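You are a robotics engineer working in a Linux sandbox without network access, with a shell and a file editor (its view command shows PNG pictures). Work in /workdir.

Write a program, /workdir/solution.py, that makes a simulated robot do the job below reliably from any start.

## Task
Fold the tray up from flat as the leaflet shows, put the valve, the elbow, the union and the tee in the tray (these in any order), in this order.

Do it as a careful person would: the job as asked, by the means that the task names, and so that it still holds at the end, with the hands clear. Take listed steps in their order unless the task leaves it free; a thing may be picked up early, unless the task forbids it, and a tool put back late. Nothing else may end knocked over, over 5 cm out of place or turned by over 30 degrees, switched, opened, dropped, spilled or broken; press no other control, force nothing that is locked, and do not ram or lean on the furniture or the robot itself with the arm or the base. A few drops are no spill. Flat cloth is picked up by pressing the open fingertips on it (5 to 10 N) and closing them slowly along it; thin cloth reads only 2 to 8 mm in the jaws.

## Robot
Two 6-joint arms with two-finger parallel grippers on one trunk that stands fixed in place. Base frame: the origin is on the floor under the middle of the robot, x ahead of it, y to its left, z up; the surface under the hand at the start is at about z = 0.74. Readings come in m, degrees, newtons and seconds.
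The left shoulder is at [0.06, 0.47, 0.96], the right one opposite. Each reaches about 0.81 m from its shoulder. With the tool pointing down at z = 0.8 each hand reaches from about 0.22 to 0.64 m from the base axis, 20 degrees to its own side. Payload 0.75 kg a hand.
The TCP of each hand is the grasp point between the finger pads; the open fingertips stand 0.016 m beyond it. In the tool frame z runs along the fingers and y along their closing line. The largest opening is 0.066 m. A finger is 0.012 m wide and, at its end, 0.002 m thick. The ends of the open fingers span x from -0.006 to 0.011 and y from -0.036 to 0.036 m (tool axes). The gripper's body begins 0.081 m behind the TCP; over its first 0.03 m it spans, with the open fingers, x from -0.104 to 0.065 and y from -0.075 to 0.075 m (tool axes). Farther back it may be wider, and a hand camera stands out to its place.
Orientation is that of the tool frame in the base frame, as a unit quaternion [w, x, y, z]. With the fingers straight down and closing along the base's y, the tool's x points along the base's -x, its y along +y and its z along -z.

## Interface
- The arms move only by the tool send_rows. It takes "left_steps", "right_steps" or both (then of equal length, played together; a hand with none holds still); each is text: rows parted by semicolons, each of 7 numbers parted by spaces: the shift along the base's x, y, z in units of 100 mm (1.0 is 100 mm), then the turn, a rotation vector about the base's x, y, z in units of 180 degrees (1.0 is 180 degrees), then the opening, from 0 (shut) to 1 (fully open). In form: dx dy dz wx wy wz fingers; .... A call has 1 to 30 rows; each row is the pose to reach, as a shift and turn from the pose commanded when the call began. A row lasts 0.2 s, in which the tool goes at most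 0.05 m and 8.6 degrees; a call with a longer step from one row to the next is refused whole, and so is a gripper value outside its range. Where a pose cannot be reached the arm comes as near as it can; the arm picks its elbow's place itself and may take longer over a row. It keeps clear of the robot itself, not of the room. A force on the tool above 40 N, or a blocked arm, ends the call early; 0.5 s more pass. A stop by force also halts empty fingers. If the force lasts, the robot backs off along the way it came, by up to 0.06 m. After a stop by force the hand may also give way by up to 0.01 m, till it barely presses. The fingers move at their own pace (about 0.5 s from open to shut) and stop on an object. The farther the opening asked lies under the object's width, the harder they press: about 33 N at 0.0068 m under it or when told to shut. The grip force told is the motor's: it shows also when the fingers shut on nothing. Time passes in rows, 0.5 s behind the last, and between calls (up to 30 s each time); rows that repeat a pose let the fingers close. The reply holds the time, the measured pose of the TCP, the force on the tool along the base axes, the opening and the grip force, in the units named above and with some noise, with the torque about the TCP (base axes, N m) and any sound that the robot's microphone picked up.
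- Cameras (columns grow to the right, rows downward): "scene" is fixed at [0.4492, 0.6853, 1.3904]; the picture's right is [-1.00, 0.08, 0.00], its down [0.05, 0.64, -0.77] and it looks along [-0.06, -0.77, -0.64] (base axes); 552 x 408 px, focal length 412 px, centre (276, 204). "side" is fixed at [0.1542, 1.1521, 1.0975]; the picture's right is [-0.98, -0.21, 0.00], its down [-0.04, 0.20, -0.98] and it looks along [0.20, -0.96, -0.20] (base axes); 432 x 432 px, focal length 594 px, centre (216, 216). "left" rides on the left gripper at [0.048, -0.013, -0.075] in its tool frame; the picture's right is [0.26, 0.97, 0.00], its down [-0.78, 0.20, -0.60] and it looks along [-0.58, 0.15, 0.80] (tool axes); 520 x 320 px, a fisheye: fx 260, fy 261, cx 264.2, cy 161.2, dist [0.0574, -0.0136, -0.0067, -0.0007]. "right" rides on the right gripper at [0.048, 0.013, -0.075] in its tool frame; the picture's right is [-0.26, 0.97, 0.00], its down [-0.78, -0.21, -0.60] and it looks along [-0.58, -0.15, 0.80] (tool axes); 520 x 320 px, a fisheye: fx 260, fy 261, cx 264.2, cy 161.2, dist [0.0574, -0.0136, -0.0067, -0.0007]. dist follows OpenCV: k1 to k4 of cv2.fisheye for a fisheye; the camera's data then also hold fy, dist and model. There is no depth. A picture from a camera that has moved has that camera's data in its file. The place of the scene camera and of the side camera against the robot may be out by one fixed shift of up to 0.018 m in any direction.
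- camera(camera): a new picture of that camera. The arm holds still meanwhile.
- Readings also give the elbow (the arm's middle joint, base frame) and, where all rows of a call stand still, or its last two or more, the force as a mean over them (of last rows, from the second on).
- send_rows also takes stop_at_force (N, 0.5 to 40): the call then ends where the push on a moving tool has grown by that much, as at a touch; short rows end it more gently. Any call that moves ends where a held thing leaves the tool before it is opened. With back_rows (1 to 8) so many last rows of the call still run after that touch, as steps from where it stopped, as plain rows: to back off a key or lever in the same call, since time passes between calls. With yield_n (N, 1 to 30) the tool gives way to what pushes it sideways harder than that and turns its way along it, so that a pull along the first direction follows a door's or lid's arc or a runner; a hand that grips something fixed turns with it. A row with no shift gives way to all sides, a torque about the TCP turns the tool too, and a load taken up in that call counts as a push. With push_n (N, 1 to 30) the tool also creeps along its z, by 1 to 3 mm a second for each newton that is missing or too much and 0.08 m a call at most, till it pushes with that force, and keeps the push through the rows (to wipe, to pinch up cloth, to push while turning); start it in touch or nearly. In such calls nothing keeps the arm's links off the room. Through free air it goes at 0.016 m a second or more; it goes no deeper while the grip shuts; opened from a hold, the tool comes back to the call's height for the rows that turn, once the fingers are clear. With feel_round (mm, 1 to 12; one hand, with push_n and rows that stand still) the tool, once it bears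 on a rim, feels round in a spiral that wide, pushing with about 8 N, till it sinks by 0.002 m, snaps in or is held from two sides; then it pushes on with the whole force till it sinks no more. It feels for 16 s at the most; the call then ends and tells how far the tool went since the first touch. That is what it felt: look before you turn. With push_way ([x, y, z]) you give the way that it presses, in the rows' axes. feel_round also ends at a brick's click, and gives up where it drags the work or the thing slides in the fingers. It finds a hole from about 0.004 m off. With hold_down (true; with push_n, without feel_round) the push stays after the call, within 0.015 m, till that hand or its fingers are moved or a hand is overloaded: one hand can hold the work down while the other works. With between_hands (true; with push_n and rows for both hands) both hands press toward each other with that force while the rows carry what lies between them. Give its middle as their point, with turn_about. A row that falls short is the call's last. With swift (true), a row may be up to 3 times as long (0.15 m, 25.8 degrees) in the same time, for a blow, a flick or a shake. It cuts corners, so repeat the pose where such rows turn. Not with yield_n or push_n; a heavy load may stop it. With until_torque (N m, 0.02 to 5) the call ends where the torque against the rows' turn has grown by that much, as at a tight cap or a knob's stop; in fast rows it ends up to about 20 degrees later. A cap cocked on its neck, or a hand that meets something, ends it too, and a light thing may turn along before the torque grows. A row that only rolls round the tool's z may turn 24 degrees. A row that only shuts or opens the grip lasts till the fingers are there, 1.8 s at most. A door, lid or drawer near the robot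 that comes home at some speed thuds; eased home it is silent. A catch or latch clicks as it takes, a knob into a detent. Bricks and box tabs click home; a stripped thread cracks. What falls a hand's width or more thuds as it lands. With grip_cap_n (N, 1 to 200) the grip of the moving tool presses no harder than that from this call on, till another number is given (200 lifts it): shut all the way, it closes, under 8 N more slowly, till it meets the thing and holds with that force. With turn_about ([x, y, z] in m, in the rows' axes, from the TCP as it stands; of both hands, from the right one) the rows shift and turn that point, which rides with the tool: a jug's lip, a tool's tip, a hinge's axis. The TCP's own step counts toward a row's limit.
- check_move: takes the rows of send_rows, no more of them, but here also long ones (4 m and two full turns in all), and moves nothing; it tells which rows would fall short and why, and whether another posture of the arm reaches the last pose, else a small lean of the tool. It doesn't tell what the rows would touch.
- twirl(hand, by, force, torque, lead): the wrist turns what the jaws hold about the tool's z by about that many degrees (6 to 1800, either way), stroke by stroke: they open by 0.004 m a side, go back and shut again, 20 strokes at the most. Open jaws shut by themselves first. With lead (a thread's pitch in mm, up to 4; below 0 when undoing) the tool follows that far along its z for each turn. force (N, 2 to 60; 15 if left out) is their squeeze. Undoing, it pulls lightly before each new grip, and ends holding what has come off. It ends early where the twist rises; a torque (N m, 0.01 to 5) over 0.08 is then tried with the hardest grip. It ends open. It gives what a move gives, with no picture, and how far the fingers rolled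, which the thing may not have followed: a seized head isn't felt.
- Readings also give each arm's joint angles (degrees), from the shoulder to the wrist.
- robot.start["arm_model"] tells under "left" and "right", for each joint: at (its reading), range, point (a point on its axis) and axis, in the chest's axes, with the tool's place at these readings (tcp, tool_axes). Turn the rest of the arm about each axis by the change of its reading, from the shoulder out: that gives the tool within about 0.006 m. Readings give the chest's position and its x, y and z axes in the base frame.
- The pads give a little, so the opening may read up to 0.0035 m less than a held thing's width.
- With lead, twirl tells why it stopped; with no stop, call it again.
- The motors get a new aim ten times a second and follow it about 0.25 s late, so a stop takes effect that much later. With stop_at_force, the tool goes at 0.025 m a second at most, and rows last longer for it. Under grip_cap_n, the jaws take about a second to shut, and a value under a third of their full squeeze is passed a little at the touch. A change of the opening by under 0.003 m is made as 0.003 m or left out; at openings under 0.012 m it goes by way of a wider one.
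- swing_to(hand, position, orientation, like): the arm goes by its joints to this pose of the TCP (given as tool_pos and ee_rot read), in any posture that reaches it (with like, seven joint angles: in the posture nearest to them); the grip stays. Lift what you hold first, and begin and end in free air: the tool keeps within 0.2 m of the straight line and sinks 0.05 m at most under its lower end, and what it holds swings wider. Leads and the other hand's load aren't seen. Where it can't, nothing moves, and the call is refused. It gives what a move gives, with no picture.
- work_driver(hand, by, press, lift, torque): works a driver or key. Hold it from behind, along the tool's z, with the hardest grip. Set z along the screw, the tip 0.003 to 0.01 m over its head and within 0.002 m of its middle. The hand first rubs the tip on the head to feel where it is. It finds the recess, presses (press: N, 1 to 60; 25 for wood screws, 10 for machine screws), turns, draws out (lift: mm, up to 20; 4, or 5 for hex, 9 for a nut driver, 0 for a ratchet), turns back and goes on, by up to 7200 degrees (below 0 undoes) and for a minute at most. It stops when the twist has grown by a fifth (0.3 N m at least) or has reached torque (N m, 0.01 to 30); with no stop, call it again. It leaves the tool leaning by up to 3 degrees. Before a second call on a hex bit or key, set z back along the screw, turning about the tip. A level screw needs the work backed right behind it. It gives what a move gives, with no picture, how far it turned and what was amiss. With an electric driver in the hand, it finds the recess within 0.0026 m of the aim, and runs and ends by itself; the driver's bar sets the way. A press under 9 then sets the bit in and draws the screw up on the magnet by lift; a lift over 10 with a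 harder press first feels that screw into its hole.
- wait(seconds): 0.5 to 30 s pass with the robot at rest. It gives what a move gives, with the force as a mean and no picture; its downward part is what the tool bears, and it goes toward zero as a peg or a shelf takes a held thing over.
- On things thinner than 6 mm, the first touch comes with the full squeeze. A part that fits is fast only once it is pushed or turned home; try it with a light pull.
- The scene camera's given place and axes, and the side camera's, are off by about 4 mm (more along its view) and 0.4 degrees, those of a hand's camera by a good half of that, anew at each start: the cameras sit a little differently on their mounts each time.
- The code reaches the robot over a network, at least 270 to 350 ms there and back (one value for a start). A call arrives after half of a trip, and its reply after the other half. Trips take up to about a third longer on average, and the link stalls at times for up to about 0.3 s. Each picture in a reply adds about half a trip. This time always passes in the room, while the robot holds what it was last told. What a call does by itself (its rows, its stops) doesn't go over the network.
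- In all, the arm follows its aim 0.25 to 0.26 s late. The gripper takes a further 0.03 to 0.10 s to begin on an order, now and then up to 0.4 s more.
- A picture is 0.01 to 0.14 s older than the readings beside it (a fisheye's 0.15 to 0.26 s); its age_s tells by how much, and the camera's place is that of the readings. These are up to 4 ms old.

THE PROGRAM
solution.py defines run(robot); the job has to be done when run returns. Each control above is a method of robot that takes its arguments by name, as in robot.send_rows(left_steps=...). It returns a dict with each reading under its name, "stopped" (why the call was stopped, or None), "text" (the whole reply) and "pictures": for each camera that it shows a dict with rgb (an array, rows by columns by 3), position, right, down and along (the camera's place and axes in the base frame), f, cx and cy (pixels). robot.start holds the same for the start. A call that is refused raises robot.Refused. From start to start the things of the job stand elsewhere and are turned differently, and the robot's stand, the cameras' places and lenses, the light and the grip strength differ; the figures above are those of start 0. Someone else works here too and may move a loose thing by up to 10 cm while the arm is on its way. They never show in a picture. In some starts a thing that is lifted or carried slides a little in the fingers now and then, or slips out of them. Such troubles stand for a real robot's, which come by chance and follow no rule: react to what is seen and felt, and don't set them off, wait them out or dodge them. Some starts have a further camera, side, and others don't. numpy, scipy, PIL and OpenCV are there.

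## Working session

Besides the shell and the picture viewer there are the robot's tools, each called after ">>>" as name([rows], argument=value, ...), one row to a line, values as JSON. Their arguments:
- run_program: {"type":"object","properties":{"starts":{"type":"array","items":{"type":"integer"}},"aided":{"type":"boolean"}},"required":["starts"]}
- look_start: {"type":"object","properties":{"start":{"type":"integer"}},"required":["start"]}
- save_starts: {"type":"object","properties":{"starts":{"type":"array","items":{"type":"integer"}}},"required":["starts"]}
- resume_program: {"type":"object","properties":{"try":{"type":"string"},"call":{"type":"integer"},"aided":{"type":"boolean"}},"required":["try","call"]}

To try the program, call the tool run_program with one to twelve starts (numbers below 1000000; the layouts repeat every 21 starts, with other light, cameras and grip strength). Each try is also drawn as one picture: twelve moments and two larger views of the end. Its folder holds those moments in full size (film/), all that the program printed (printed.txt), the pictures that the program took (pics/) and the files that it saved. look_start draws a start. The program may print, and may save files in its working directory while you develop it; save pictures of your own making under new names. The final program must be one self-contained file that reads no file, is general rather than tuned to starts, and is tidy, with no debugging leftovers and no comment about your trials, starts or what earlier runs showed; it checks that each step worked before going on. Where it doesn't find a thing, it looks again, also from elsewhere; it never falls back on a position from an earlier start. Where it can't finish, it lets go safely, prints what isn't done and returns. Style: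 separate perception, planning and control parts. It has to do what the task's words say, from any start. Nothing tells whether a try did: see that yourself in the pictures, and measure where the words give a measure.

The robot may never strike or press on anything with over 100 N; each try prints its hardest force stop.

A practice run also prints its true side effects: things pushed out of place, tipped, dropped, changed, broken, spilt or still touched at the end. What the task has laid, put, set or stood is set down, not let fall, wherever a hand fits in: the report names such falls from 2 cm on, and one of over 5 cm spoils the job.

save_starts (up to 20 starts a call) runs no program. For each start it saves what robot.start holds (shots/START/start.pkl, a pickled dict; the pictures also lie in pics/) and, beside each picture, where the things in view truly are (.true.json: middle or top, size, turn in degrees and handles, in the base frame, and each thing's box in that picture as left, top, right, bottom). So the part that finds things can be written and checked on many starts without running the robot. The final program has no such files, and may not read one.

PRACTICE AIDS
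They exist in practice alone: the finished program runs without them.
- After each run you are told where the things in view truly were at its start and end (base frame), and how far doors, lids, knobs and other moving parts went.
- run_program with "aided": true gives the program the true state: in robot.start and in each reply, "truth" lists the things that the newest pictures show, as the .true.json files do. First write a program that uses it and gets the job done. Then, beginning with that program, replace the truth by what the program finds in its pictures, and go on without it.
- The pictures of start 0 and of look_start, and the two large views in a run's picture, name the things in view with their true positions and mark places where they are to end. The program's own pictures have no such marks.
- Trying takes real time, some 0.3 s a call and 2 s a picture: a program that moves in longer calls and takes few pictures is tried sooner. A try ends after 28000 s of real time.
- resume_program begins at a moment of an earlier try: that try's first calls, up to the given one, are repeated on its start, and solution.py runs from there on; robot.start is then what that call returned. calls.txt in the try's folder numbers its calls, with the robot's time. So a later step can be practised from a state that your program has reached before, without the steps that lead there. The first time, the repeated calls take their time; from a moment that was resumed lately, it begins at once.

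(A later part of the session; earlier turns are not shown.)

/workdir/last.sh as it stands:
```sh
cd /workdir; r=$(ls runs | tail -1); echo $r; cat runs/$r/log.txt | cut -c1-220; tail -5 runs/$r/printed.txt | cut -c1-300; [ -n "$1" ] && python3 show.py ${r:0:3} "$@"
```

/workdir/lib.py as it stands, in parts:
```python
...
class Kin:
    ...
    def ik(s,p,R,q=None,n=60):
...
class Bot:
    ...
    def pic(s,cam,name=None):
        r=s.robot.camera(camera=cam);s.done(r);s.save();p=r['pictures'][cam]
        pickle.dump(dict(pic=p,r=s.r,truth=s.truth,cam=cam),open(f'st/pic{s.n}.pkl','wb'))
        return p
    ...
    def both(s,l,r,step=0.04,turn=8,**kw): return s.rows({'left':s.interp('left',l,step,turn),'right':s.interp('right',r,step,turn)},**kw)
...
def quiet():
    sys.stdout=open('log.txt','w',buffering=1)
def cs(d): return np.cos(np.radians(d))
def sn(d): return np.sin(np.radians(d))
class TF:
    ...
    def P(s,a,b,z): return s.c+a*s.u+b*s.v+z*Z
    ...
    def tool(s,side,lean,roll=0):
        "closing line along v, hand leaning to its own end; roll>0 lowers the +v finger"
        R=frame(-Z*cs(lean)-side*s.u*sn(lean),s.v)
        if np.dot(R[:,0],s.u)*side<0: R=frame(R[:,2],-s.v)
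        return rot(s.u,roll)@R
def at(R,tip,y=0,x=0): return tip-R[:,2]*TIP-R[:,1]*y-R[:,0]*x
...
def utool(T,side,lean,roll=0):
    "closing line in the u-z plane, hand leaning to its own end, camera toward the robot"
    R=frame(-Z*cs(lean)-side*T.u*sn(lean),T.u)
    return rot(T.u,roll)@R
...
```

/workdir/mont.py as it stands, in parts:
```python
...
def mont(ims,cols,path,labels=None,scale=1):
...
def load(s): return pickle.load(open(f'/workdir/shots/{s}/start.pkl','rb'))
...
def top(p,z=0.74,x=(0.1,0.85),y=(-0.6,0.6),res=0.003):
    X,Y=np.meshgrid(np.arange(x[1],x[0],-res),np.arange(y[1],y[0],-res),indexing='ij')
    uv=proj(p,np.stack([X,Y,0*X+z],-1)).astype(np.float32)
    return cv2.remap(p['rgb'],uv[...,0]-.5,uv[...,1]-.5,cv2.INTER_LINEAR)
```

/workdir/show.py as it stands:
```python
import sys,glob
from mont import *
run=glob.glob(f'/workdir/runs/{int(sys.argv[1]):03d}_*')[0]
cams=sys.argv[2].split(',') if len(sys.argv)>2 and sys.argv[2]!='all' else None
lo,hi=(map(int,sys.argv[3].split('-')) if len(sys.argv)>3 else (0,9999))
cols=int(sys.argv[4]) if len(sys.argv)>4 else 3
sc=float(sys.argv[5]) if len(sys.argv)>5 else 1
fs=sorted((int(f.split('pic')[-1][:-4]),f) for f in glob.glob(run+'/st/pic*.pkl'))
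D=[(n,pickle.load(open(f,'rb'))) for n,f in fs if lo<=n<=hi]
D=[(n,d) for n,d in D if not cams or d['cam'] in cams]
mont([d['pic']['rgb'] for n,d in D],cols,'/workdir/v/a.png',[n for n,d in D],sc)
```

```bash
cd /workdir; rm -f v/a.png; ./last.sh all 0-99 3 1
```

```text
022_start0
[20] dn [ 0.0158 -0.0848  0.1213] err(mm)=[-29.5  15.3  -4.4] 4.6deg F=[-7.   4.6  6.7] LO=1 RO=1 b=7 f=34 | [0.428, 0.001, 0.783] y83.0 t35
[21] dn [ 0.0105 -0.0997  0.0996] err(mm)=[-18.3   8.3  -8.5] 3.4deg F=[-2.4  7.2  1.1] LO=1 RO=1 b=4 f=28 | [0.423, 0.001, 0.775] y83.0 t28
[22] dn [-0.001  -0.1077  0.0802] err(mm)=[  0.7  -5.3 -12.2] 2.5deg F=[ 2.4  4.6 -0.6] LO=1 RO=1 b=1 f=11 | [0.416, 0.002, 0.755] y83.0 t11
[23] dn [-0.0015 -0.1421  0.0713] err(mm)=[  0.7  -5.8 -11.5] 2.3deg F=[ 1.7  3.5 -1.4] LO=1 RO=1 b=1 f=11 | [0.416, 0.002, 0.755] y83.0 t11
[24] let go err(mm)=[ -6.5   7.4 -21.2] 3.7deg F=[ 0.3  0.4 -1.4] LO=1 RO=1 b=1 f=11 | [0.398, 0.024, 0.741] y76.0 t0
   !! 27 left hand out of reach, approached as far as the arm can: row 1 (row 1: joint 2 at its end (1 is at the shoulder); short by 0.003 m and 1.0 degrees)
[27] over [-0.0432 -0.0916  0.0798] err(mm)=[-87.2   6.3  51.3] 101.2deg F=[ 0.7  1.1 -1.6] LO=0 RO=0 b=1 f=14 | [0.411, 0.023, 0.741] y75.0 t0
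[28] hold [-0.0463 -0.0925  0.0455] err(mm)=[-86.4  12.6  69. ] 100.0deg F=[0.3 2.  1. ] LO=0 RO=0 b=1 f=14 | [0.411, 0.023, 0.741] y75.0 t0
   !! 29 left hand out of reach, approached as far as the arm can: row 1 (row 1: joint 2 at its end (1 is at the shoulder); short by 0.008 m and 0.0 degrees)
[29] down [0.0154 0.1273 0.0353] err(mm)=[-20.9  -0.9  24.4] 7.2deg F=[ 1.3 -2.   0.1] LO=0 RO=0 b=1 f=14 | [0.411, 0.023, 0.741] y75.0 t0
[30] push [0.0222 0.1009 0.0256] err(mm)=[-20.3   5.7  13.2] 6.8deg F=[ 6.3 -4.4 -2.4] LO=0 RO=0 b=1 f=14 | [0.411, 0.023, 0.741] y75.0 t0
[31] push [0.0209 0.0804 0.0371] err(mm)=[-21.1   4.5  14.7] 6.9deg F=[ 4.2 -3.8 -1. ] LO=0 RO=0 b=1 f=14 | [0.411, 0.023, 0.741] y75.0 t0
[32] push [0.0215 0.0677 0.0479] err(mm)=[-18.8   4.5  15.4] 7.0deg F=[ 3.6 -3.5 -1. ] LO=0 RO=0 b=1 f=14 | [0.411, 0.023, 0.741] y75.0 t0
[33] push [0.0207 0.053  0.0596] err(mm)=[-18.7   3.7  17.1] 7.0deg F=[ 3.6 -3.3 -1.4] LO=0 RO=0 b=1 f=14 | [0.411, 0.023, 0.741] y75.0 t0
[34] push [0.0207 0.0387 0.0657] err(mm)=[-18.    3.5  18.2] 6.8deg F=[ 3.  -2.1 -1.1] LO=0 RO=0 b=1 f=14 | [0.411, 0.023, 0.741] y75.0 t0
[35] push [0.0208 0.0232 0.0666] err(mm)=[-18.5   3.8  19. ] 6.9deg F=[ 3.5 -2.8 -1.6] LO=0 RO=0 b=1 f=14 | [0.411, 0.023, 0.741] y75.0 t0
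[36] push [0.02   0.0077 0.0671] err(mm)=[-19.3   3.2  19.5] 7.0deg F=[ 3.5 -2.1 -1. ] LO=0 RO=0 b=1 f=14 | [0.411, 0.023, 0.741] y75.0 t0
[41] off err(mm)=[-23.7   0.8  29.1] 7.4deg F=[-3.2  2.9  1.1] LO=0 RO=0 b=1 f=14 | [0.411, 0.023, 0.741] y75.0 t0
[42] wait LO=0 RO=0 b=1 f=14 | [0.411, 0.023, 0.741] y75.0 t0
```

View /workdir/v/a.png

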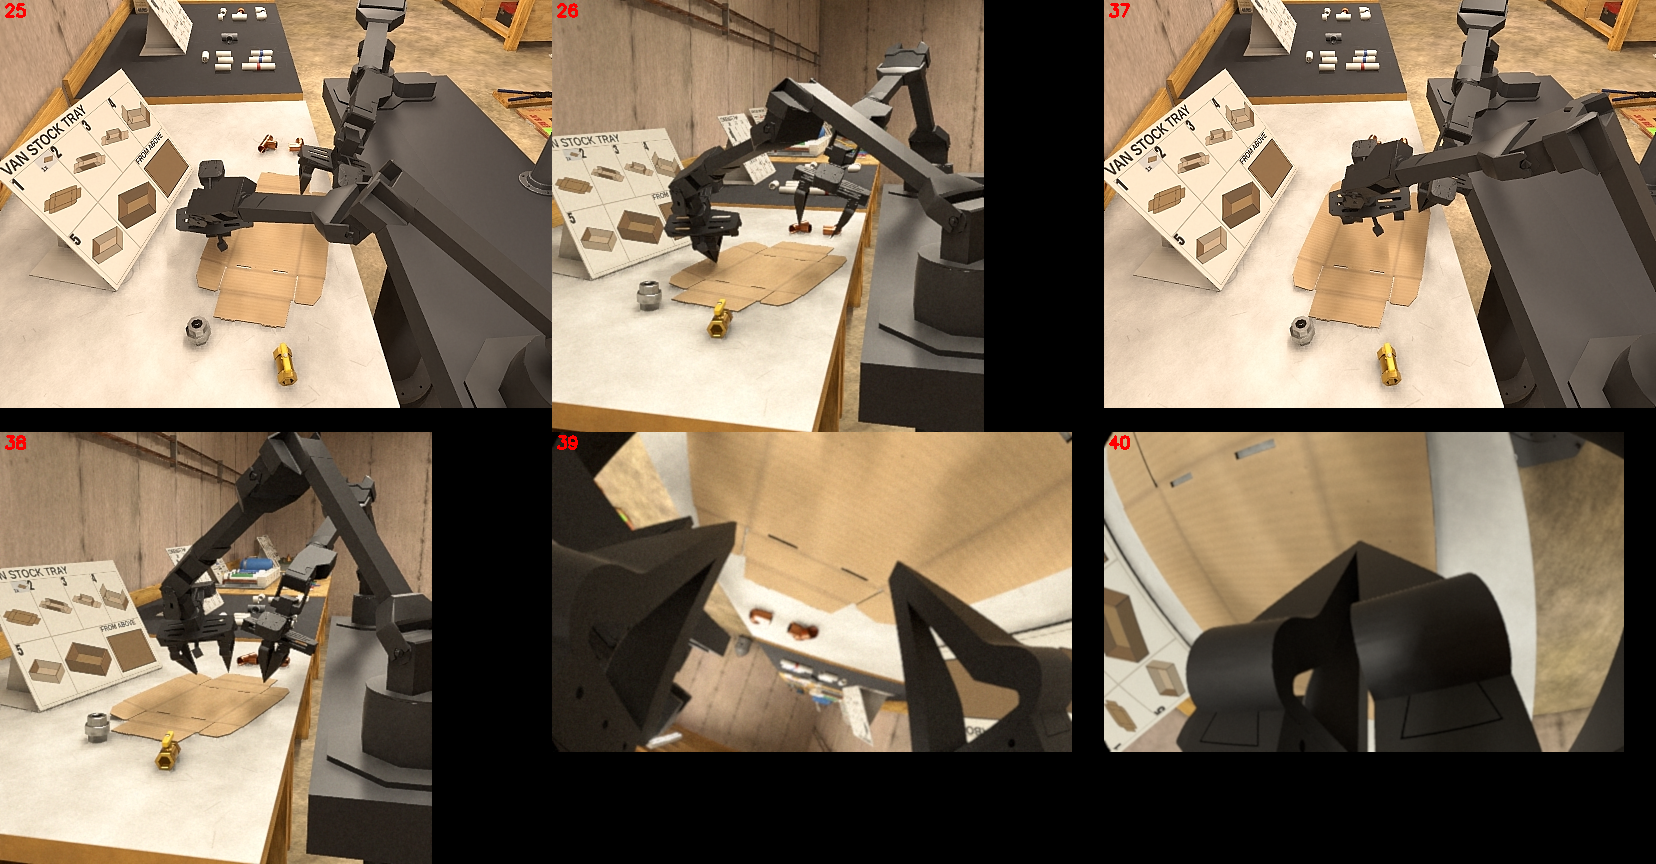

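>>> save_starts(starts=[21,22,23,24,25,26,27,28,29,30,31,32,33,34,35,36,37,38,39,40])

```text
shots/21: start.pkl, pics/000_scene.true.json, pics/000_right.true.json, pics/000_left.true.json, pics/000_side.true.json
shots/22: start.pkl, pics/000_scene.true.json, pics/000_right.true.json, pics/000_left.true.json, pics/000_side.true.json
shots/23: start.pkl, pics/000_scene.true.json, pics/000_right.true.json, pics/000_left.true.json, pics/000_side.true.json
shots/24: start.pkl, pics/000_scene.true.json, pics/000_right.true.json, pics/000_left.true.json, pics/000_side.true.json
shots/25: start.pkl, pics/000_scene.true.json, pics/000_right.true.json, pics/000_left.true.json, pics/000_side.true.json
shots/26: start.pkl, pics/000_scene.true.json, pics/000_right.true.json, pics/000_left.true.json, pics/000_side.true.json
shots/27: start.pkl, pics/000_scene.true.json, pics/000_right.true.json, pics/000_left.true.json, pics/000_side.true.json
shots/28: start.pkl, pics/000_scene.true.json, pics/000_right.true.json, pics/000_left.true.json, pics/000_side.true.json
shots/29: start.pkl, pics/000_scene.true.json, pics/000_right.true.json, pics/000_left.true.json, pics/000_side.true.json
shots/30: start.pkl, pics/000_scene.true.json, pics/000_right.true.json, pics/000_left.true.json, pics/000_side.true.json
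shots/31: start.pkl, pics/000_scene.true.json, pics/000_right.true.json, pics/000_left.true.json, pics/000_side.true.json
shots/32: start.pkl, pics/000_scene.true.json, pics/000_right.true.json, pics/000_left.true.json, pics/000_side.true.json
shots/33: start.pkl, pics/000_scene.true.json, pics/000_right.true.json, pics/000_left.true.json, pics/000_side.true.json
shots/34: start.pkl, pics/000_scene.true.json, pics/000_right.true.json, pics/000_left.true.json, pics/000_side.true.json
shots/35: start.pkl, pics/000_scene.true.json, pics/000_right.true.json, pics/000_left.true.json, pics/000_side.true.json
shots/36: start.pkl, pics/000_scene.true.json, pics/000_right.true.json, pics/000_left.true.json, pics/000_side.true.json
shots/37: start.pkl, pics/000_scene.true.json, pics/000_right.true.json, pics/000_left.true.json, pics/000_side.true.json
shots/38: start.pkl, pics/000_scene.true.json, pics/000_right.true.json, pics/000_left.true.json, pics/000_side.true.json
shots/39: start.pkl, pics/000_scene.true.json, pics/000_right.true.json, pics/000_left.true.json, pics/000_side.true.json
shots/40: start.pkl, pics/000_scene.true.json, pics/000_right.true.json, pics/000_left.true.json, pics/000_side.true.json
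```

```bash
cd /workdir
grep -n -i -B1 -A12 "short" runs/022_start0/calls.txt | cut -c1-400 | head -40; ls runs/022_start0; python3 - <<'E'
import pickle
d=pickle.load(open('/workdir/runs/022_start0/st/27.pkl','rb'));print(d['r']['text']);print(d['r'].keys(),d['r']['stopped'])
print(d['extra']['model']['left'])
E
```

```text
calls.txt
film
film.png
log.txt
pics
printed.txt
solution.py
st
time: 45.3
left_tool_pos: [0.5079, 0.0178, 0.8019]
left_ee_rot: [0.135, 0.726, 0.624, -0.256]
left_wrist_force: [-3.6, 3.4, 0.9]
left_wrist_torque: [-0.02, 0.03, -0.03]
left_opening: 0.0659
left_finger_force: 0.1
left_joint angles: [35.6, 70.4, 0.0, 26.5, 33.5, 76.4, -69.2]
left_elbow: [0.306, 0.2941, 1.004]
left hand out of reach, approached as far as the arm can: row 1 (row 1: joint 2 at its end (1 is at the shoulder); short by 0.003 m and 1.0 degrees)
right_tool_pos: [0.2941, 0.0057, 0.8352]
right_ee_rot: [0.093, -0.627, 0.767, -0.104]
right_wrist_force: [0.7, 1.1, -1.6]
right_wrist_torque: [-0.04, 0.02, 0.07]
right_opening: 0.0
right_finger_force: 24.2
right_joint angles: [69.6, 40.9, 0.0, 72.7, -17.5, 64.2, -1.5]
right_elbow: [0.1442, -0.244, 1.1481]
left joints allow a turn about the tool's z of: [100.0, -240.0]
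right joints allow a turn about the tool's z of: [170.0, -170.0]
chest position: [0.0, -0.0, 0.9599]
chest axes: [[1.0, 0.0, 0.0], [0.0, 1.0, 0.0], [0.0, 0.0, 1.0]]
dict_keys(['stopped', 'text', 'time', 'left_tool_pos', 'left_ee_rot', 'left_wrist_force', 'left_wrist_torque', 'left_opening', 'left_finger_force', 'left_joint angles', 'left_elbow', 'left hand out of reach, approached as far as the arm can', 'right_tool_pos', 'right_ee_rot', 'right_wrist_force', 'right_wrist_torque', 'right_opening', 'right_finger_force', 'right_joint angles', 'right_elbow', "left joints allow a turn about the tool's z of", "right joints allow a turn about the tool's z of", 'chest position', 'chest axes', 'truth']) None
{'at': [52.43, 19.6, 0.0, 76.89, 0.01, 84.81, 52.13], 'range': [[-175.0, 175.0], [-104.0, 70.0], [0.0, 0.0], [2.0, 178.0], [-175.0, 175.0], [-105.0, 126.0], [-175.0, 175.0]], 'point': [[0.06, 0.47, -0.048], [0.06, 0.47, 0.0], [0.06, 0.47, 0.0], [0.1556, 0.3458, 0.2626], [0.2767, 0.1883, 0.24], [0.3373, 0.1095, 0.2287], [0.3359, 0.1114, 0.124]], 'axis': [[0.0, 0.0, -1.0], [0.7926, 0.6097, 0.0], [0.0, 0.0, 0.0], [0.7926, 0.6097, 0.0], [-0.6058, 0.7875, 0.1131], [0.7926, 0.6098, -0.0002], [0.014, -0.0179, 0.9997]], 'slides': [False, False, False, False, False, False, False], 'tcp': [0.3346, 0.1131, 0.029], 'tool_axes': [[-0.9999, 0.0043, 0.0133], [0.0045, 0.9998, 0.0179], [-0.0132, 0.0179, -0.9998]]}
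```

```bash
cd /workdir; cat > common.py <<'E'
import json,glob,numpy as np
def truth(s):
    T={}
    for f in sorted(glob.glob(f'/workdir/shots/{s}/pics/*.true.json')):
        for t in json.load(open(f))['things']: T[t['name']]=t
    return T
E
python3 - <<'E'
from common import *
from mont import *
for s in range(21):
  for k in (s,s+21):
    if k>40: continue
    T=truth(k);d=load(k)
    print(k,' '.join('%s %s %.0f'%(n[:2],T[n]['centre'][:2],T[n]['yaw']) if n in T else n[:2]+' -' for n in('tray','valve','union','elbow','tee')),T['tray']['foot_top_z'][0],np.round(d['pictures']['scene']['position'],2),'side' in d['pictures'])
E
```

```text
0 tr [0.347, -0.01] 78 va [0.398, 0.339] 95 un [0.54, 0.269] 174 el [0.296, -0.331] -92 te [0.375, -0.342] 66 0.74 [0.45 0.69 1.39] True
21 tr [0.347, -0.01] 78 va [0.397, 0.34] 95 un [0.54, 0.269] 174 el [0.296, -0.331] -92 te [0.376, -0.341] 66 0.74 [0.71 0.48 1.51] True
1 tr [0.444, -0.136] -132 va [0.58, 0.286] -173 un [0.318, 0.222] -171 el [0.56, -0.376] 56 te [0.361, -0.433] 59 0.74 [0.78 0.27 1.61] True
22 tr [0.444, -0.136] -132 va [0.58, 0.286] -173 un [0.318, 0.222] -171 el [0.56, -0.376] 56 te [0.361, -0.433] 59 0.74 [0.8  0.32 1.58] True
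2 tr [0.385, 0.141] -104 va [0.298, 0.373] 86 un [0.361, 0.44] 0 el [0.528, -0.099] -163 te [0.4, -0.205] -149 0.74 [ 0.25 -0.59  1.42] True
23 tr [0.385, 0.141] -104 va [0.298, 0.373] 86 un [0.361, 0.44] 0 el [0.528, -0.099] -163 te [0.4, -0.205] -149 0.74 [0.19 0.79 1.42] True
3 tr [0.465, -0.084] 107 va [0.371, 0.282] -162 un [0.593, 0.177] 52 el [0.64, -0.14] 32 te [0.578, -0.396] -18 0.74 [ 0.41 -0.76  1.44] True
24 tr [0.465, -0.084] 107 va [0.371, 0.282] -162 un [0.593, 0.177] 52 el [0.64, -0.14] 32 te [0.578, -0.396] -18 0.74 [ 0.33 -0.58  1.6 ] True
4 tr [0.412, 0.15] -104 va [0.475, 0.457] -64 un [0.289, 0.365] -18 el [0.362, -0.356] 163 te [0.469, -0.212] 156 0.74 [0.7  0.76 1.45] True
25 tr [0.412, 0.15] -104 va [0.474, 0.457] -64 un [0.289, 0.365] -18 el [0.362, -0.356] 163 te [0.469, -0.212] 156 0.74 [0.66 0.83 1.91] True
5 tr [0.438, 0.024] -111 va [0.306, 0.411] -74 un [0.409, 0.475] -121 el [0.582, -0.112] 0 te [0.377, -0.267] 93 0.74 [ 0.12 -0.46  1.51] True
26 tr [0.438, 0.024] -111 va [0.306, 0.411] -74 un [0.409, 0.475] -121 el [0.582, -0.112] 0 te [0.377, -0.267] 93 0.74 [0.86 0.55 1.51] True
6 tr [0.351, -0.131] 108 va [0.586, 0.136] 15 un [0.4, 0.298] 16 el [0.58, -0.31] 21 te [0.582, -0.122] 71 0.74 [0.24 0.7  1.36] True
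27 tr [0.351, -0.132] 108 va [0.586, 0.136] 15 un [0.4, 0.298] 16 el [0.58, -0.31] 21 te [0.582, -0.122] 71 0.74 [0.29 0.98 1.58] True
7 tr [0.373, 0.007] -58 va [0.307, 0.362] -48 un [0.597, 0.125] -27 el [0.538, -0.241] 2 te [0.443, -0.309] -108 0.74 [0.64 0.56 1.58] True
28 tr [0.373, 0.007] -58 va [0.307, 0.362] -48 un [0.597, 0.125] -27 el [0.538, -0.241] 2 te [0.443, -0.309] -108 0.74 [0.2  0.74 1.37] True
8 tr [0.496, -0.022] 92 va [0.562, 0.345] -73 un [0.618, 0.25] -134 el [0.33, -0.147] -138 te [0.48, -0.312] 106 0.74 [0.37 0.74 1.35] True
29 tr [0.496, -0.022] 92 va [0.562, 0.345] -73 un [0.618, 0.25] -134 el [0.33, -0.148] -138 te [0.479, -0.312] 106 0.74 [0.34 0.5  1.6 ] True
9 tr [0.465, -0.133] 108 va [0.413, 0.275] 178 un [0.508, 0.21] -128 el [0.671, -0.313] -35 te [0.622, -0.456] 107 0.74 [0.23 0.65 1.35] True
30 tr [0.465, -0.133] 108 va [0.413, 0.275] 178 un [0.508, 0.21] -128 el [0.671, -0.313] -35 te [0.622, -0.456] 107 0.74 [0.26 0.66 1.35] True
10 tr [0.454, 0.073] -116 va [0.285, 0.246] -19 un [0.644, 0.218] -176 el [0.431, -0.284] 96 te [0.597, -0.363] -166 0.74 [0.26 0.85 1.72] True
31 tr [0.454, 0.072] -116 va [0.285, 0.246] -19 un [0.644, 0.218] -176 el [0.431, -0.284] 96 te [0.597, -0.363] -166 0.74 [0.45 0.61 1.48] True
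11 tr [0.471, -0.043] -107 va [0.491, 0.27] -81 un [0.373, 0.227] -87 el [0.584, -0.354] 129 te [0.623, -0.509] -25 0.74 [0.45 0.66 1.39] True
32 tr [0.471, -0.043] -107 va [0.491, 0.27] -81 un [0.373, 0.227] -87 el [0.584, -0.354] 129 te [0.623, -0.509] -25 0.74 [0.44 0.49 1.59] True
12 tr [0.451, 0.011] 113 va [0.437, 0.367] 60 un [0.548, 0.408] 60 el [0.578, -0.265] 64 te [0.445, -0.263] 79 0.74 [ 0.16 -0.61  1.36] True
33 tr [0.451, 0.011] 113 va [0.437, 0.367] 60 un [0.548, 0.408] 60 el [0.578, -0.265] 64 te [0.445, -0.263] 79 0.74 [-0.06  0.7   1.81] True
13 tr [0.427, -0.002] -103 va [0.328, 0.368] -1 un [0.354, 0.26] 19 el [0.49, -0.365] 49 te [0.604, -0.251] -9 0.74 [0.23 0.46 1.62] True
34 tr [0.427, -0.002] -103 va [0.328, 0.368] -1 un [0.354, 0.26] 19 el [0.49, -0.365] 49 te [0.604, -0.251] -9 0.74 [0.4  0.76 1.32] True
14 tr [0.513, -0.035] 95 va [0.275, -0.095] 62 un [0.529, 0.268] 129 el [0.647, -0.405] -150 te [0.353, -0.315] -171 0.74 [0.18 0.69 1.39] True
35 tr [0.513, -0.035] 95 va [0.275, -0.095] 62 un [0.529, 0.268] 129 el [0.647, -0.405] -150 te [0.353, -0.315] -171 0.74 [ 0.2  -0.7   1.55] True
15 tr [0.412, 0.031] -102 va [0.31, 0.335] -121 un [0.571, 0.056] 147 el [0.349, -0.275] 46 te [0.562, -0.31] -40 0.74 [0.2  0.65 1.49] True
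36 tr [0.412, 0.031] -102 va [0.31, 0.335] -121 un [0.571, 0.056] 147 el [0.349, -0.275] 46 te [0.562, -0.31] -40 0.74 [ 0.01 -0.39  1.61] True
16 tr [0.483, 0.057] 99 va [0.587, 0.277] -88 un [0.456, 0.322] 34 el [0.39, -0.262] 51 te [0.521, -0.244] 56 0.74 [0.07 1.   1.48] True
37 tr [0.483, 0.057] 99 va [0.587, 0.277] -88 un [0.457, 0.322] 34 el [0.39, -0.263] 51 te [0.521, -0.244] 56 0.74 [ 0.2  -0.63  1.37] True
17 tr [0.391, 0.021] -140 va [0.539, 0.38] -24 un [0.359, 0.438] 34 el [0.604, -0.142] 99 te [0.319, -0.213] 22 0.74 [0.14 0.83 1.34] True
38 tr [0.391, 0.021] -140 va [0.539, 0.38] -24 un [0.359, 0.438] 34 el [0.604, -0.142] 99 te [0.319, -0.213] 22 0.74 [0.12 1.35 1.93] True
18 tr [0.445, 0.061] 122 va [0.5, 0.338] -4 un [0.495, 0.548] 45 el [0.302, -0.181] 168 te [0.578, -0.199] 50 0.74 [ 0.   -0.83  2.23] True
39 tr [0.445, 0.061] 122 va [0.5, 0.338] -4 un [0.495, 0.548] 45 el [0.302, -0.181] 168 te [0.578, -0.199] 50 0.74 [ 0.33 -0.51  1.56] True
19 tr [0.323, -0.022] -74 va [0.391, 0.271] -125 un [0.312, 0.264] 11 el [0.377, -0.303] -112 te [0.289, -0.319] 22 0.74 [0.8  0.38 1.53] True
40 tr [0.323, -0.021] -74 va [0.391, 0.271] -125 un [0.312, 0.264] 11 el [0.377, -0.303] -112 te [0.289, -0.319] 22 0.74 [0.26 0.59 1.49] True
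20 tr [0.417, -0.125] -118 va [0.681, 0.194] 83 un [0.302, 0.216] 16 el [0.367, -0.497] -118 te [0.447, -0.361] -20 0.74 [ 0.82 -0.53  1.61] True
```

```bash
cd /workdir; python3 - <<'E'
from common import *
from mont import *
ims=[]
for s in range(21):
    k=s+21 if s in(2,3,5,12,13,18) else s
    p=load(k)['pictures']['scene'];res=0.004
    im=top(p,x=(0.12,0.80),y=(-0.62,0.62),res=res).copy()
    f=lambda x,y:(int((0.62-y)/res),int((0.8-x)/res))
    for x in(0.2,0.3,0.4,0.5,0.6,0.7): cv2.line(im,f(x,0.62),f(x,0.58),(255,0,0),1)
    cv2.rectangle(im,f(0.55,0.172),f(0.29,-0.172),(0,0,255),1)
    ims.append(im)
mont(ims,5,'v/a.png',list(range(21)),1.2)
E
```

```text
(no output)
```

View /workdir/v/a.png

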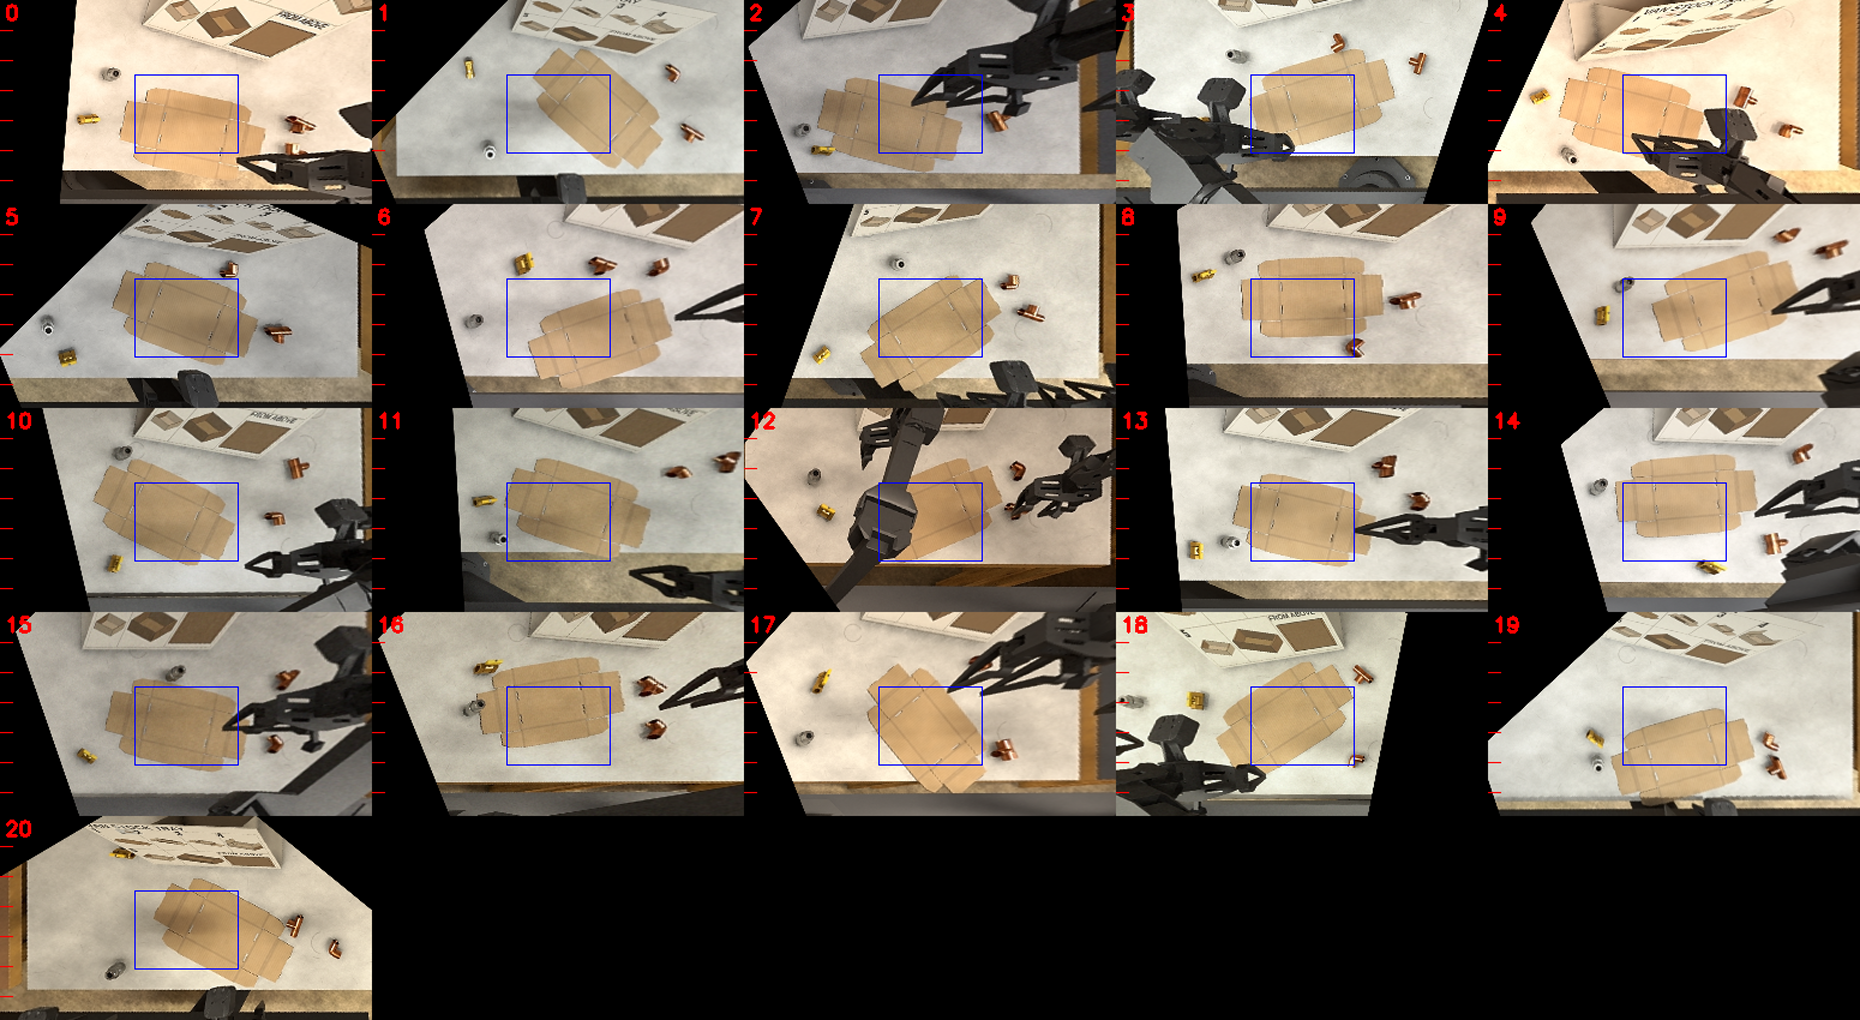

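```bash
cd /workdir; cat > ikstudy.py <<'E'
from lib import *
from mont import load
m=load(0)['arm_model'];K={h:Kin(m[h]) for h in m}
def frameT(cx,cy,psi):
    v=np.array([cs(psi),sn(psi),0]);return TF(np.array([cx,cy,TABLE]),np.cross(Z,v),v)
def chk(h,p,R):
    k=K[h];k.lim=k.lim.copy();k.lim[1,1]=2.0
    q,e=k.ik(p,R,n=150);return np.round(np.degrees(q)).astype(int),round(e*1000)
if __name__=='__main__':
  for cx in(0.40,0.45):
    for cy,psi in((0,0),(0.04,0),(0,15),(0.04,15)):
        T=frameT(cx,cy,psi);o=[]
        for lean,roll in((25,0),(25,12),(35,0),(35,12),(45,12)):
            R=T.tool(1,lean,roll);y=0.033*np.sign(R[:,1]@T.v)
            q,e=chk('left',at(R,T.P(0.03,0.145,0.0),y),R);o.append(f'{lean}/{roll}:{q[1]}({e})')
        R=utool(T,-1,30);q,e=chk('right',at(R,T.P(-0.01,0,-0.02)),R)
        print(cx,cy,psi,*o,'hold',q)
E
python3 ikstudy.py
```

```text
0.4 0 0 25/0:62(0) 25/12:77(0) 35/0:59(0) 35/12:68(0) 45/12:65(0) hold [46 50 83 41 32 14]
0.4 0.04 0 25/0:56(0) 25/12:65(0) 35/0:55(0) 35/12:62(0) 45/12:60(0) hold [49 54 72 35 35 23]
0.4 0 15 25/0:52(0) 25/12:57(0) 35/0:50(0) 35/12:54(0) 45/12:53(0) hold [44 54 74 39 44  2]
0.4 0.04 15 25/0:48(0) 25/12:53(0) 35/0:47(0) 35/12:51(0) 45/12:50(0) hold [47 59 63 35 47 10]
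0.45 0 0 25/0:78(5) 25/12:82(40) 35/0:72(0) 35/12:74(20) 45/12:83(3) hold [42 56 70 36 39 17]
0.45 0.04 0 25/0:68(0) 25/12:74(19) 35/0:65(0) 35/12:83(1) 45/12:73(0) hold [45 61 58 31 43 25]
0.45 0 15 25/0:61(0) 25/12:71(0) 35/0:58(0) 35/12:64(0) 45/12:61(0) hold [40 61 59 35 52  5]
0.45 0.04 15 25/0:56(0) 25/12:63(0) 35/0:54(0) 35/12:59(0) 45/12:57(0) hold [43 67 45 32 57 13]
```

```bash
cd /workdir
cat > solution.py <<'E'
import sys;sys.path.insert(0,'/workdir')
from lib import *
def run(robot):
    quiet();b=Bot(robot);rng=np.random.default_rng(1)
    v=np.array([cs(15),sn(15),0]);T=TF(np.array([0.41,0,TABLE]),np.cross(Z,v),v);P=T.P
    data=[]
    def rec():
        data.append(dict(cmd=dict(b.cmd),r=dict(b.r)))
    for i in range(14):
        w={}
        for h,s in(('left',1),('right',-1)):
            R=[T.tool(s,rng.uniform(5,35),rng.uniform(-15,5)),utool(T,s,rng.uniform(0,30))][(i//7+(s>0))%2]
            w[h]=[(at(R,P(s*rng.uniform(0.13,0.22),rng.uniform(-0.1,0.08),rng.uniform(0.08,0.16))),R,1)]
        b.both(w['left'],w['right']);rec()
        if i%2==0:
            b.pic('left');b.pic('right')
        for k in range(3):
            d=lambda:rng.normal(size=3)*[0.004,0.012,0.012][k]
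            b.both(*[[(b.cmd[h][0]+d(),None)] for h in w]);rec()
    b.pic('scene')
    pickle.dump(dict(data=data,model=robot.start['arm_model']),open('data.pkl','wb'))
E
```

```text
(no output)
```

>>> run_program(starts=[0,13,29], aided=true)

```text
start 0: the program ran to its end; ended at 76 s after 71 calls; force stops 0; side effects: none; picture: runs/024_start0/film.png
truly, at the start (base frame, m): tray middle [0.347, -0.01, 0.741], turned 78.0 degrees; valve middle [0.398, 0.339, 0.763], turned 95.0 degrees; tray inside top [0.344, -0.009, 0.743], turned 78.0 degrees; elbow middle [0.296, -0.331, 0.752], turned -92.0 degrees; union middle [0.54, 0.269, 0.761], turned 174.0 degrees; tee middle [0.375, -0.342, 0.752], turned 66.0 degrees; tray right outer wall middle [0.375, 0.125, 0.741], turned to 0.0 degrees (shut 90.0, open 0.0); tray right wall top middle [0.382, 0.156, 0.741], turned to 0.0 degrees (shut 90.0, open 0.0); tray right back ear middle [0.278, 0.144, 0.741], turned to 0.0 degrees (shut 90.0, open 0.0); tray right inner wall middle [0.388, 0.188, 0.741], turned to 0.0 degrees (shut 90.0, open 0.0); tray back wall middle [0.249, 0.01, 0.741], turned to -0.0 degrees (shut 90.0, open 0.0); tray right front ear middle [0.472, 0.104, 0.741], turned to 0.0 degrees (shut 90.0, open 0.0); tray front wall middle [0.446, -0.03, 0.741], turned to 0.0 degrees (shut 90.0, open 0.0); tray left outer wall middle [0.32, -0.145, 0.741], turned to 0.0 degrees (shut 90.0, open 0.0); tray left wall top middle [0.313, -0.176, 0.741], turned to 0.0 degrees (shut 90.0, open 0.0); tray left inner wall middle [0.307, -0.208, 0.741], turned to 0.0 degrees (shut 90.0, open 0.0)
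truly, at the end (base frame, m): tray middle [0.347, -0.01, 0.741], turned 78.0 degrees; valve middle [0.398, 0.339, 0.763], turned 95.0 degrees; tray inside top [0.344, -0.009, 0.743], turned 78.0 degrees; elbow middle [0.296, -0.331, 0.752], turned -92.0 degrees; union middle [0.54, 0.269, 0.761], turned 174.0 degrees; tee middle [0.375, -0.342, 0.752], turned 66.0 degrees; tray left front ear middle [0.417, -0.164, 0.741], turned to 0.0 degrees (shut 90.0, open 0.0); tray right outer wall middle [0.375, 0.125, 0.741], turned to 0.0 degrees (shut 90.0, open 0.0); tray right back ear middle [0.278, 0.144, 0.741], turned to 0.0 degrees (shut 90.0, open 0.0); tray right wall top middle [0.382, 0.156, 0.741], turned to 0.0 degrees (shut 90.0, open 0.0); tray right inner wall middle [0.388, 0.188, 0.741], turned to 0.0 degrees (shut 90.0, open 0.0); tray back wall middle [0.249, 0.01, 0.741], turned to -0.0 degrees (shut 90.0, open 0.0); tray front wall middle [0.446, -0.03, 0.741], turned to 0.0 degrees (shut 90.0, open 0.0); tray right front ear middle [0.472, 0.104, 0.741], turned to 0.0 degrees (shut 90.0, open 0.0); leaflet middle [0.735, -0.071, 0.873], turned -107.0 degrees; tray left outer wall middle [0.32, -0.145, 0.741], turned to 0.0 degrees (shut 90.0, open 0.0)
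truly, parts that move: tray right outer wall turns from 90 (shut) to 0 (open) degrees: 0 at the start, 0 to 0 on the way, 0 at the end; tray right wall top turns from 90 (shut) to 0 (open) degrees: 0 at the start, 0 to 0 on the way, 0 at the end; tray right back ear turns from 90 (shut) to 0 (open) degrees: 0 at the start, 0 to 0 on the way, 0 at the end; tray right inner wall turns from 90 (shut) to 0 (open) degrees: 0 at the start, 0 to 0 on the way, 0 at the end; tray back wall turns from 90 (shut) to 0 (open) degrees: -0 at the start, -0 to -0 on the way, -0 at the end; tray right front ear turns from 90 (shut) to 0 (open) degrees: 0 at the start, 0 to 0 on the way, 0 at the end; tray front wall turns from 90 (shut) to 0 (open) degrees: 0 at the start, 0 to 0 on the way, 0 at the end; tray left outer wall turns from 90 (shut) to 0 (open) degrees: 0 at the start, 0 to 0 on the way, 0 at the end

start 13: the program ran to its end; ended at 76 s after 71 calls; force stops 0; side effects: none; picture: runs/024_start13/film.png
truly, at the start (base frame, m): tray middle [0.427, -0.002, 0.741], turned -103.0 degrees; valve middle [0.328, 0.368, 0.763], turned -1.0 degrees; tray inside top [0.431, -0.003, 0.743], turned -103.0 degrees; elbow middle [0.49, -0.365, 0.752], turned 49.0 degrees; union middle [0.354, 0.26, 0.761], turned 19.0 degrees; tee middle [0.604, -0.251, 0.752], turned -9.0 degrees; tray left front ear middle [0.361, 0.153, 0.741], turned to 0.0 degrees (shut 90.0, open 0.0); tray front wall middle [0.329, 0.02, 0.741], turned to 0.0 degrees (shut 90.0, open 0.0); tray left outer wall middle [0.457, 0.132, 0.741], turned to 0.0 degrees (shut 90.0, open 0.0); tray left wall top middle [0.465, 0.163, 0.741], turned to 0.0 degrees (shut 90.0, open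 0.0); tray left inner wall middle [0.472, 0.194, 0.741], turned to 0.0 degrees (shut 90.0, open 0.0); tray right front ear middle [0.3, -0.114, 0.741], turned to 0.0 degrees (shut 90.0, open 0.0); tray right outer wall middle [0.397, -0.136, 0.741], turned to 0.0 degrees (shut 90.0, open 0.0); tray right wall top middle [0.39, -0.168, 0.741], turned to 0.0 degrees (shut 90.0, open 0.0); tray left back ear middle [0.554, 0.109, 0.741], turned to 0.0 degrees (shut 90.0, open 0.0); tray right inner wall middle [0.382, -0.199, 0.741], turned to 0.0 degrees (shut 90.0, open 0.0)
truly, at the end (base frame, m): tray middle [0.427, -0.002, 0.741], turned -103.0 degrees; valve middle [0.328, 0.368, 0.763], turned -1.0 degrees; tray inside top [0.431, -0.003, 0.743], turned -103.0 degrees; elbow middle [0.49, -0.365, 0.752], turned 49.0 degrees; union middle [0.354, 0.26, 0.761], turned 19.0 degrees; tee middle [0.604, -0.251, 0.752], turned -9.0 degrees; tray right back ear middle [0.494, -0.158, 0.741], turned to 0.0 degrees (shut 90.0, open 0.0); tray left front ear middle [0.361, 0.153, 0.741], turned to 0.0 degrees (shut 90.0, open 0.0); tray right wall top middle [0.39, -0.168, 0.741], turned to 0.0 degrees (shut 90.0, open 0.0); tray right outer wall middle [0.397, -0.136, 0.741], turned to 0.0 degrees (shut 90.0, open 0.0); tray front wall middle [0.329, 0.02, 0.741], turned to 0.0 degrees (shut 90.0, open 0.0); tray right inner wall middle [0.382, -0.199, 0.741], turned to 0.0 degrees (shut 90.0, open 0.0); tray back wall middle [0.525, -0.025, 0.741], turned to 0.0 degrees (shut 90.0, open 0.0); tray left outer wall middle [0.457, 0.132, 0.741], turned to 0.0 degrees (shut 90.0, open 0.0); tray left wall top middle [0.465, 0.163, 0.741], turned to 0.0 degrees (shut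 90.0, open 0.0); tray left inner wall middle [0.472, 0.194, 0.741], turned to 0.0 degrees (shut 90.0, open 0.0)
truly, parts that move: tray left front ear turns from 90 (shut) to 0 (open) degrees: 0 at the start, 0 to 0 on the way, 0 at the end; tray front wall turns from 90 (shut) to 0 (open) degrees: 0 at the start, 0 to 0 on the way, 0 at the end; tray left outer wall turns from 90 (shut) to 0 (open) degrees: 0 at the start, 0 to 0 on the way, 0 at the end; tray left wall top turns from 90 (shut) to 0 (open) degrees: 0 at the start, 0 to 0 on the way, 0 at the end; tray left inner wall turns from 90 (shut) to 0 (open) degrees: 0 at the start, 0 to 0 on the way, 0 at the end; tray right front ear turns from 90 (shut) to 0 (open) degrees: 0 at the start, 0 to 0 on the way, 0 at the end; tray right outer wall turns from 90 (shut) to 0 (open) degrees: 0 at the start, 0 to 0 on the way, 0 at the end; tray right wall top turns from 90 (shut) to 0 (open) degrees: 0 at the start, 0 to 0 on the way, 0 at the end

start 29: the program ran to its end; ended at 80 s after 71 calls; force stops 0; side effects: none; picture: runs/024_start29/film.png
truly, at the start (base frame, m): tray middle [0.496, -0.022, 0.741], turned 92.0 degrees; valve middle [0.562, 0.345, 0.763], turned -73.0 degrees; tray inside top [0.492, -0.022, 0.743], turned 92.0 degrees; elbow middle [0.33, -0.148, 0.752], turned -138.0 degrees; union middle [0.618, 0.25, 0.761], turned -134.0 degrees; tee middle [0.479, -0.312, 0.752], turned 106.0 degrees; tray left back ear middle [0.401, -0.162, 0.741], turned to 0.0 degrees (shut 90.0, open 0.0); tray back wall middle [0.395, -0.025, 0.741], turned to 0.0 degrees (shut 90.0, open 0.0); tray left outer wall middle [0.5, -0.159, 0.741], turned to 0.0 degrees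 (shut 90.0, open 0.0); tray left wall top middle [0.501, -0.192, 0.741], turned to 0.0 degrees (shut 90.0, open 0.0); tray right back ear middle [0.392, 0.112, 0.741], turned to 0.0 degrees (shut 90.0, open 0.0); tray left inner wall middle [0.502, -0.223, 0.741], turned to 0.0 degrees (shut 90.0, open 0.0); tray right outer wall middle [0.491, 0.116, 0.741], turned to 0.0 degrees (shut 90.0, open 0.0); tray right wall top middle [0.49, 0.148, 0.741], turned to 0.0 degrees (shut 90.0, open 0.0); tray right inner wall middle [0.489, 0.18, 0.741], turned to 0.0 degrees (shut 90.0, open 0.0); tray left front ear middle [0.599, -0.155, 0.741], turned to 0.0 degrees (shut 90.0, open 0.0)
truly, at the end (base frame, m): tray middle [0.496, -0.022, 0.741], turned 92.0 degrees; valve middle [0.562, 0.345, 0.763], turned -73.0 degrees; tray inside top [0.492, -0.022, 0.743], turned 92.0 degrees; elbow middle [0.33, -0.148, 0.752], turned -138.0 degrees; union middle [0.618, 0.25, 0.761], turned -134.0 degrees; tee middle [0.479, -0.312, 0.752], turned 106.0 degrees; tray left wall top middle [0.501, -0.192, 0.741], turned to 0.0 degrees (shut 90.0, open 0.0); tray left inner wall middle [0.502, -0.223, 0.741], turned to 0.0 degrees (shut 90.0, open 0.0); tray left outer wall middle [0.5, -0.159, 0.741], turned to 0.0 degrees (shut 90.0, open 0.0); tray left front ear middle [0.599, -0.155, 0.741], turned to 0.0 degrees (shut 90.0, open 0.0); tray left back ear middle [0.401, -0.162, 0.741], turned to 0.0 degrees (shut 90.0, open 0.0); tray right back ear middle [0.392, 0.112, 0.741], turned to 0.0 degrees (shut 90.0, open 0.0); tray back wall middle [0.395, -0.025, 0.741], turned to 0.0 degrees (shut 90.0, open 0.0); tray front wall middle [0.596, -0.018, 0.741], turned to 0.0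 degrees (shut 90.0, open 0.0); tray right outer wall middle [0.491, 0.116, 0.741], turned to 0.0 degrees (shut 90.0, open 0.0); tray right wall top middle [0.49, 0.148, 0.741], turned to 0.0 degrees (shut 90.0, open 0.0)
truly, parts that move: tray left back ear turns from 90 (shut) to 0 (open) degrees: 0 at the start, 0 to 0 on the way, 0 at the end; tray back wall turns from 90 (shut) to 0 (open) degrees: 0 at the start, 0 to 0 on the way, 0 at the end; tray left outer wall turns from 90 (shut) to 0 (open) degrees: 0 at the start, 0 to 0 on the way, 0 at the end; tray left wall top turns from 90 (shut) to 0 (open) degrees: 0 at the start, 0 to 0 on the way, 0 at the end; tray right back ear turns from 90 (shut) to 0 (open) degrees: 0 at the start, 0 to 0 on the way, 0 at the end; tray left inner wall turns from 90 (shut) to 0 (open) degrees: 0 at the start, 0 to 0 on the way, 0 at the end; tray right outer wall turns from 90 (shut) to 0 (open) degrees: 0 at the start, 0 to 0 on the way, 0 at the end; tray right wall top turns from 90 (shut) to 0 (open) degrees: 0 at the start, 0 to 0 on the way, 0 at the end
```

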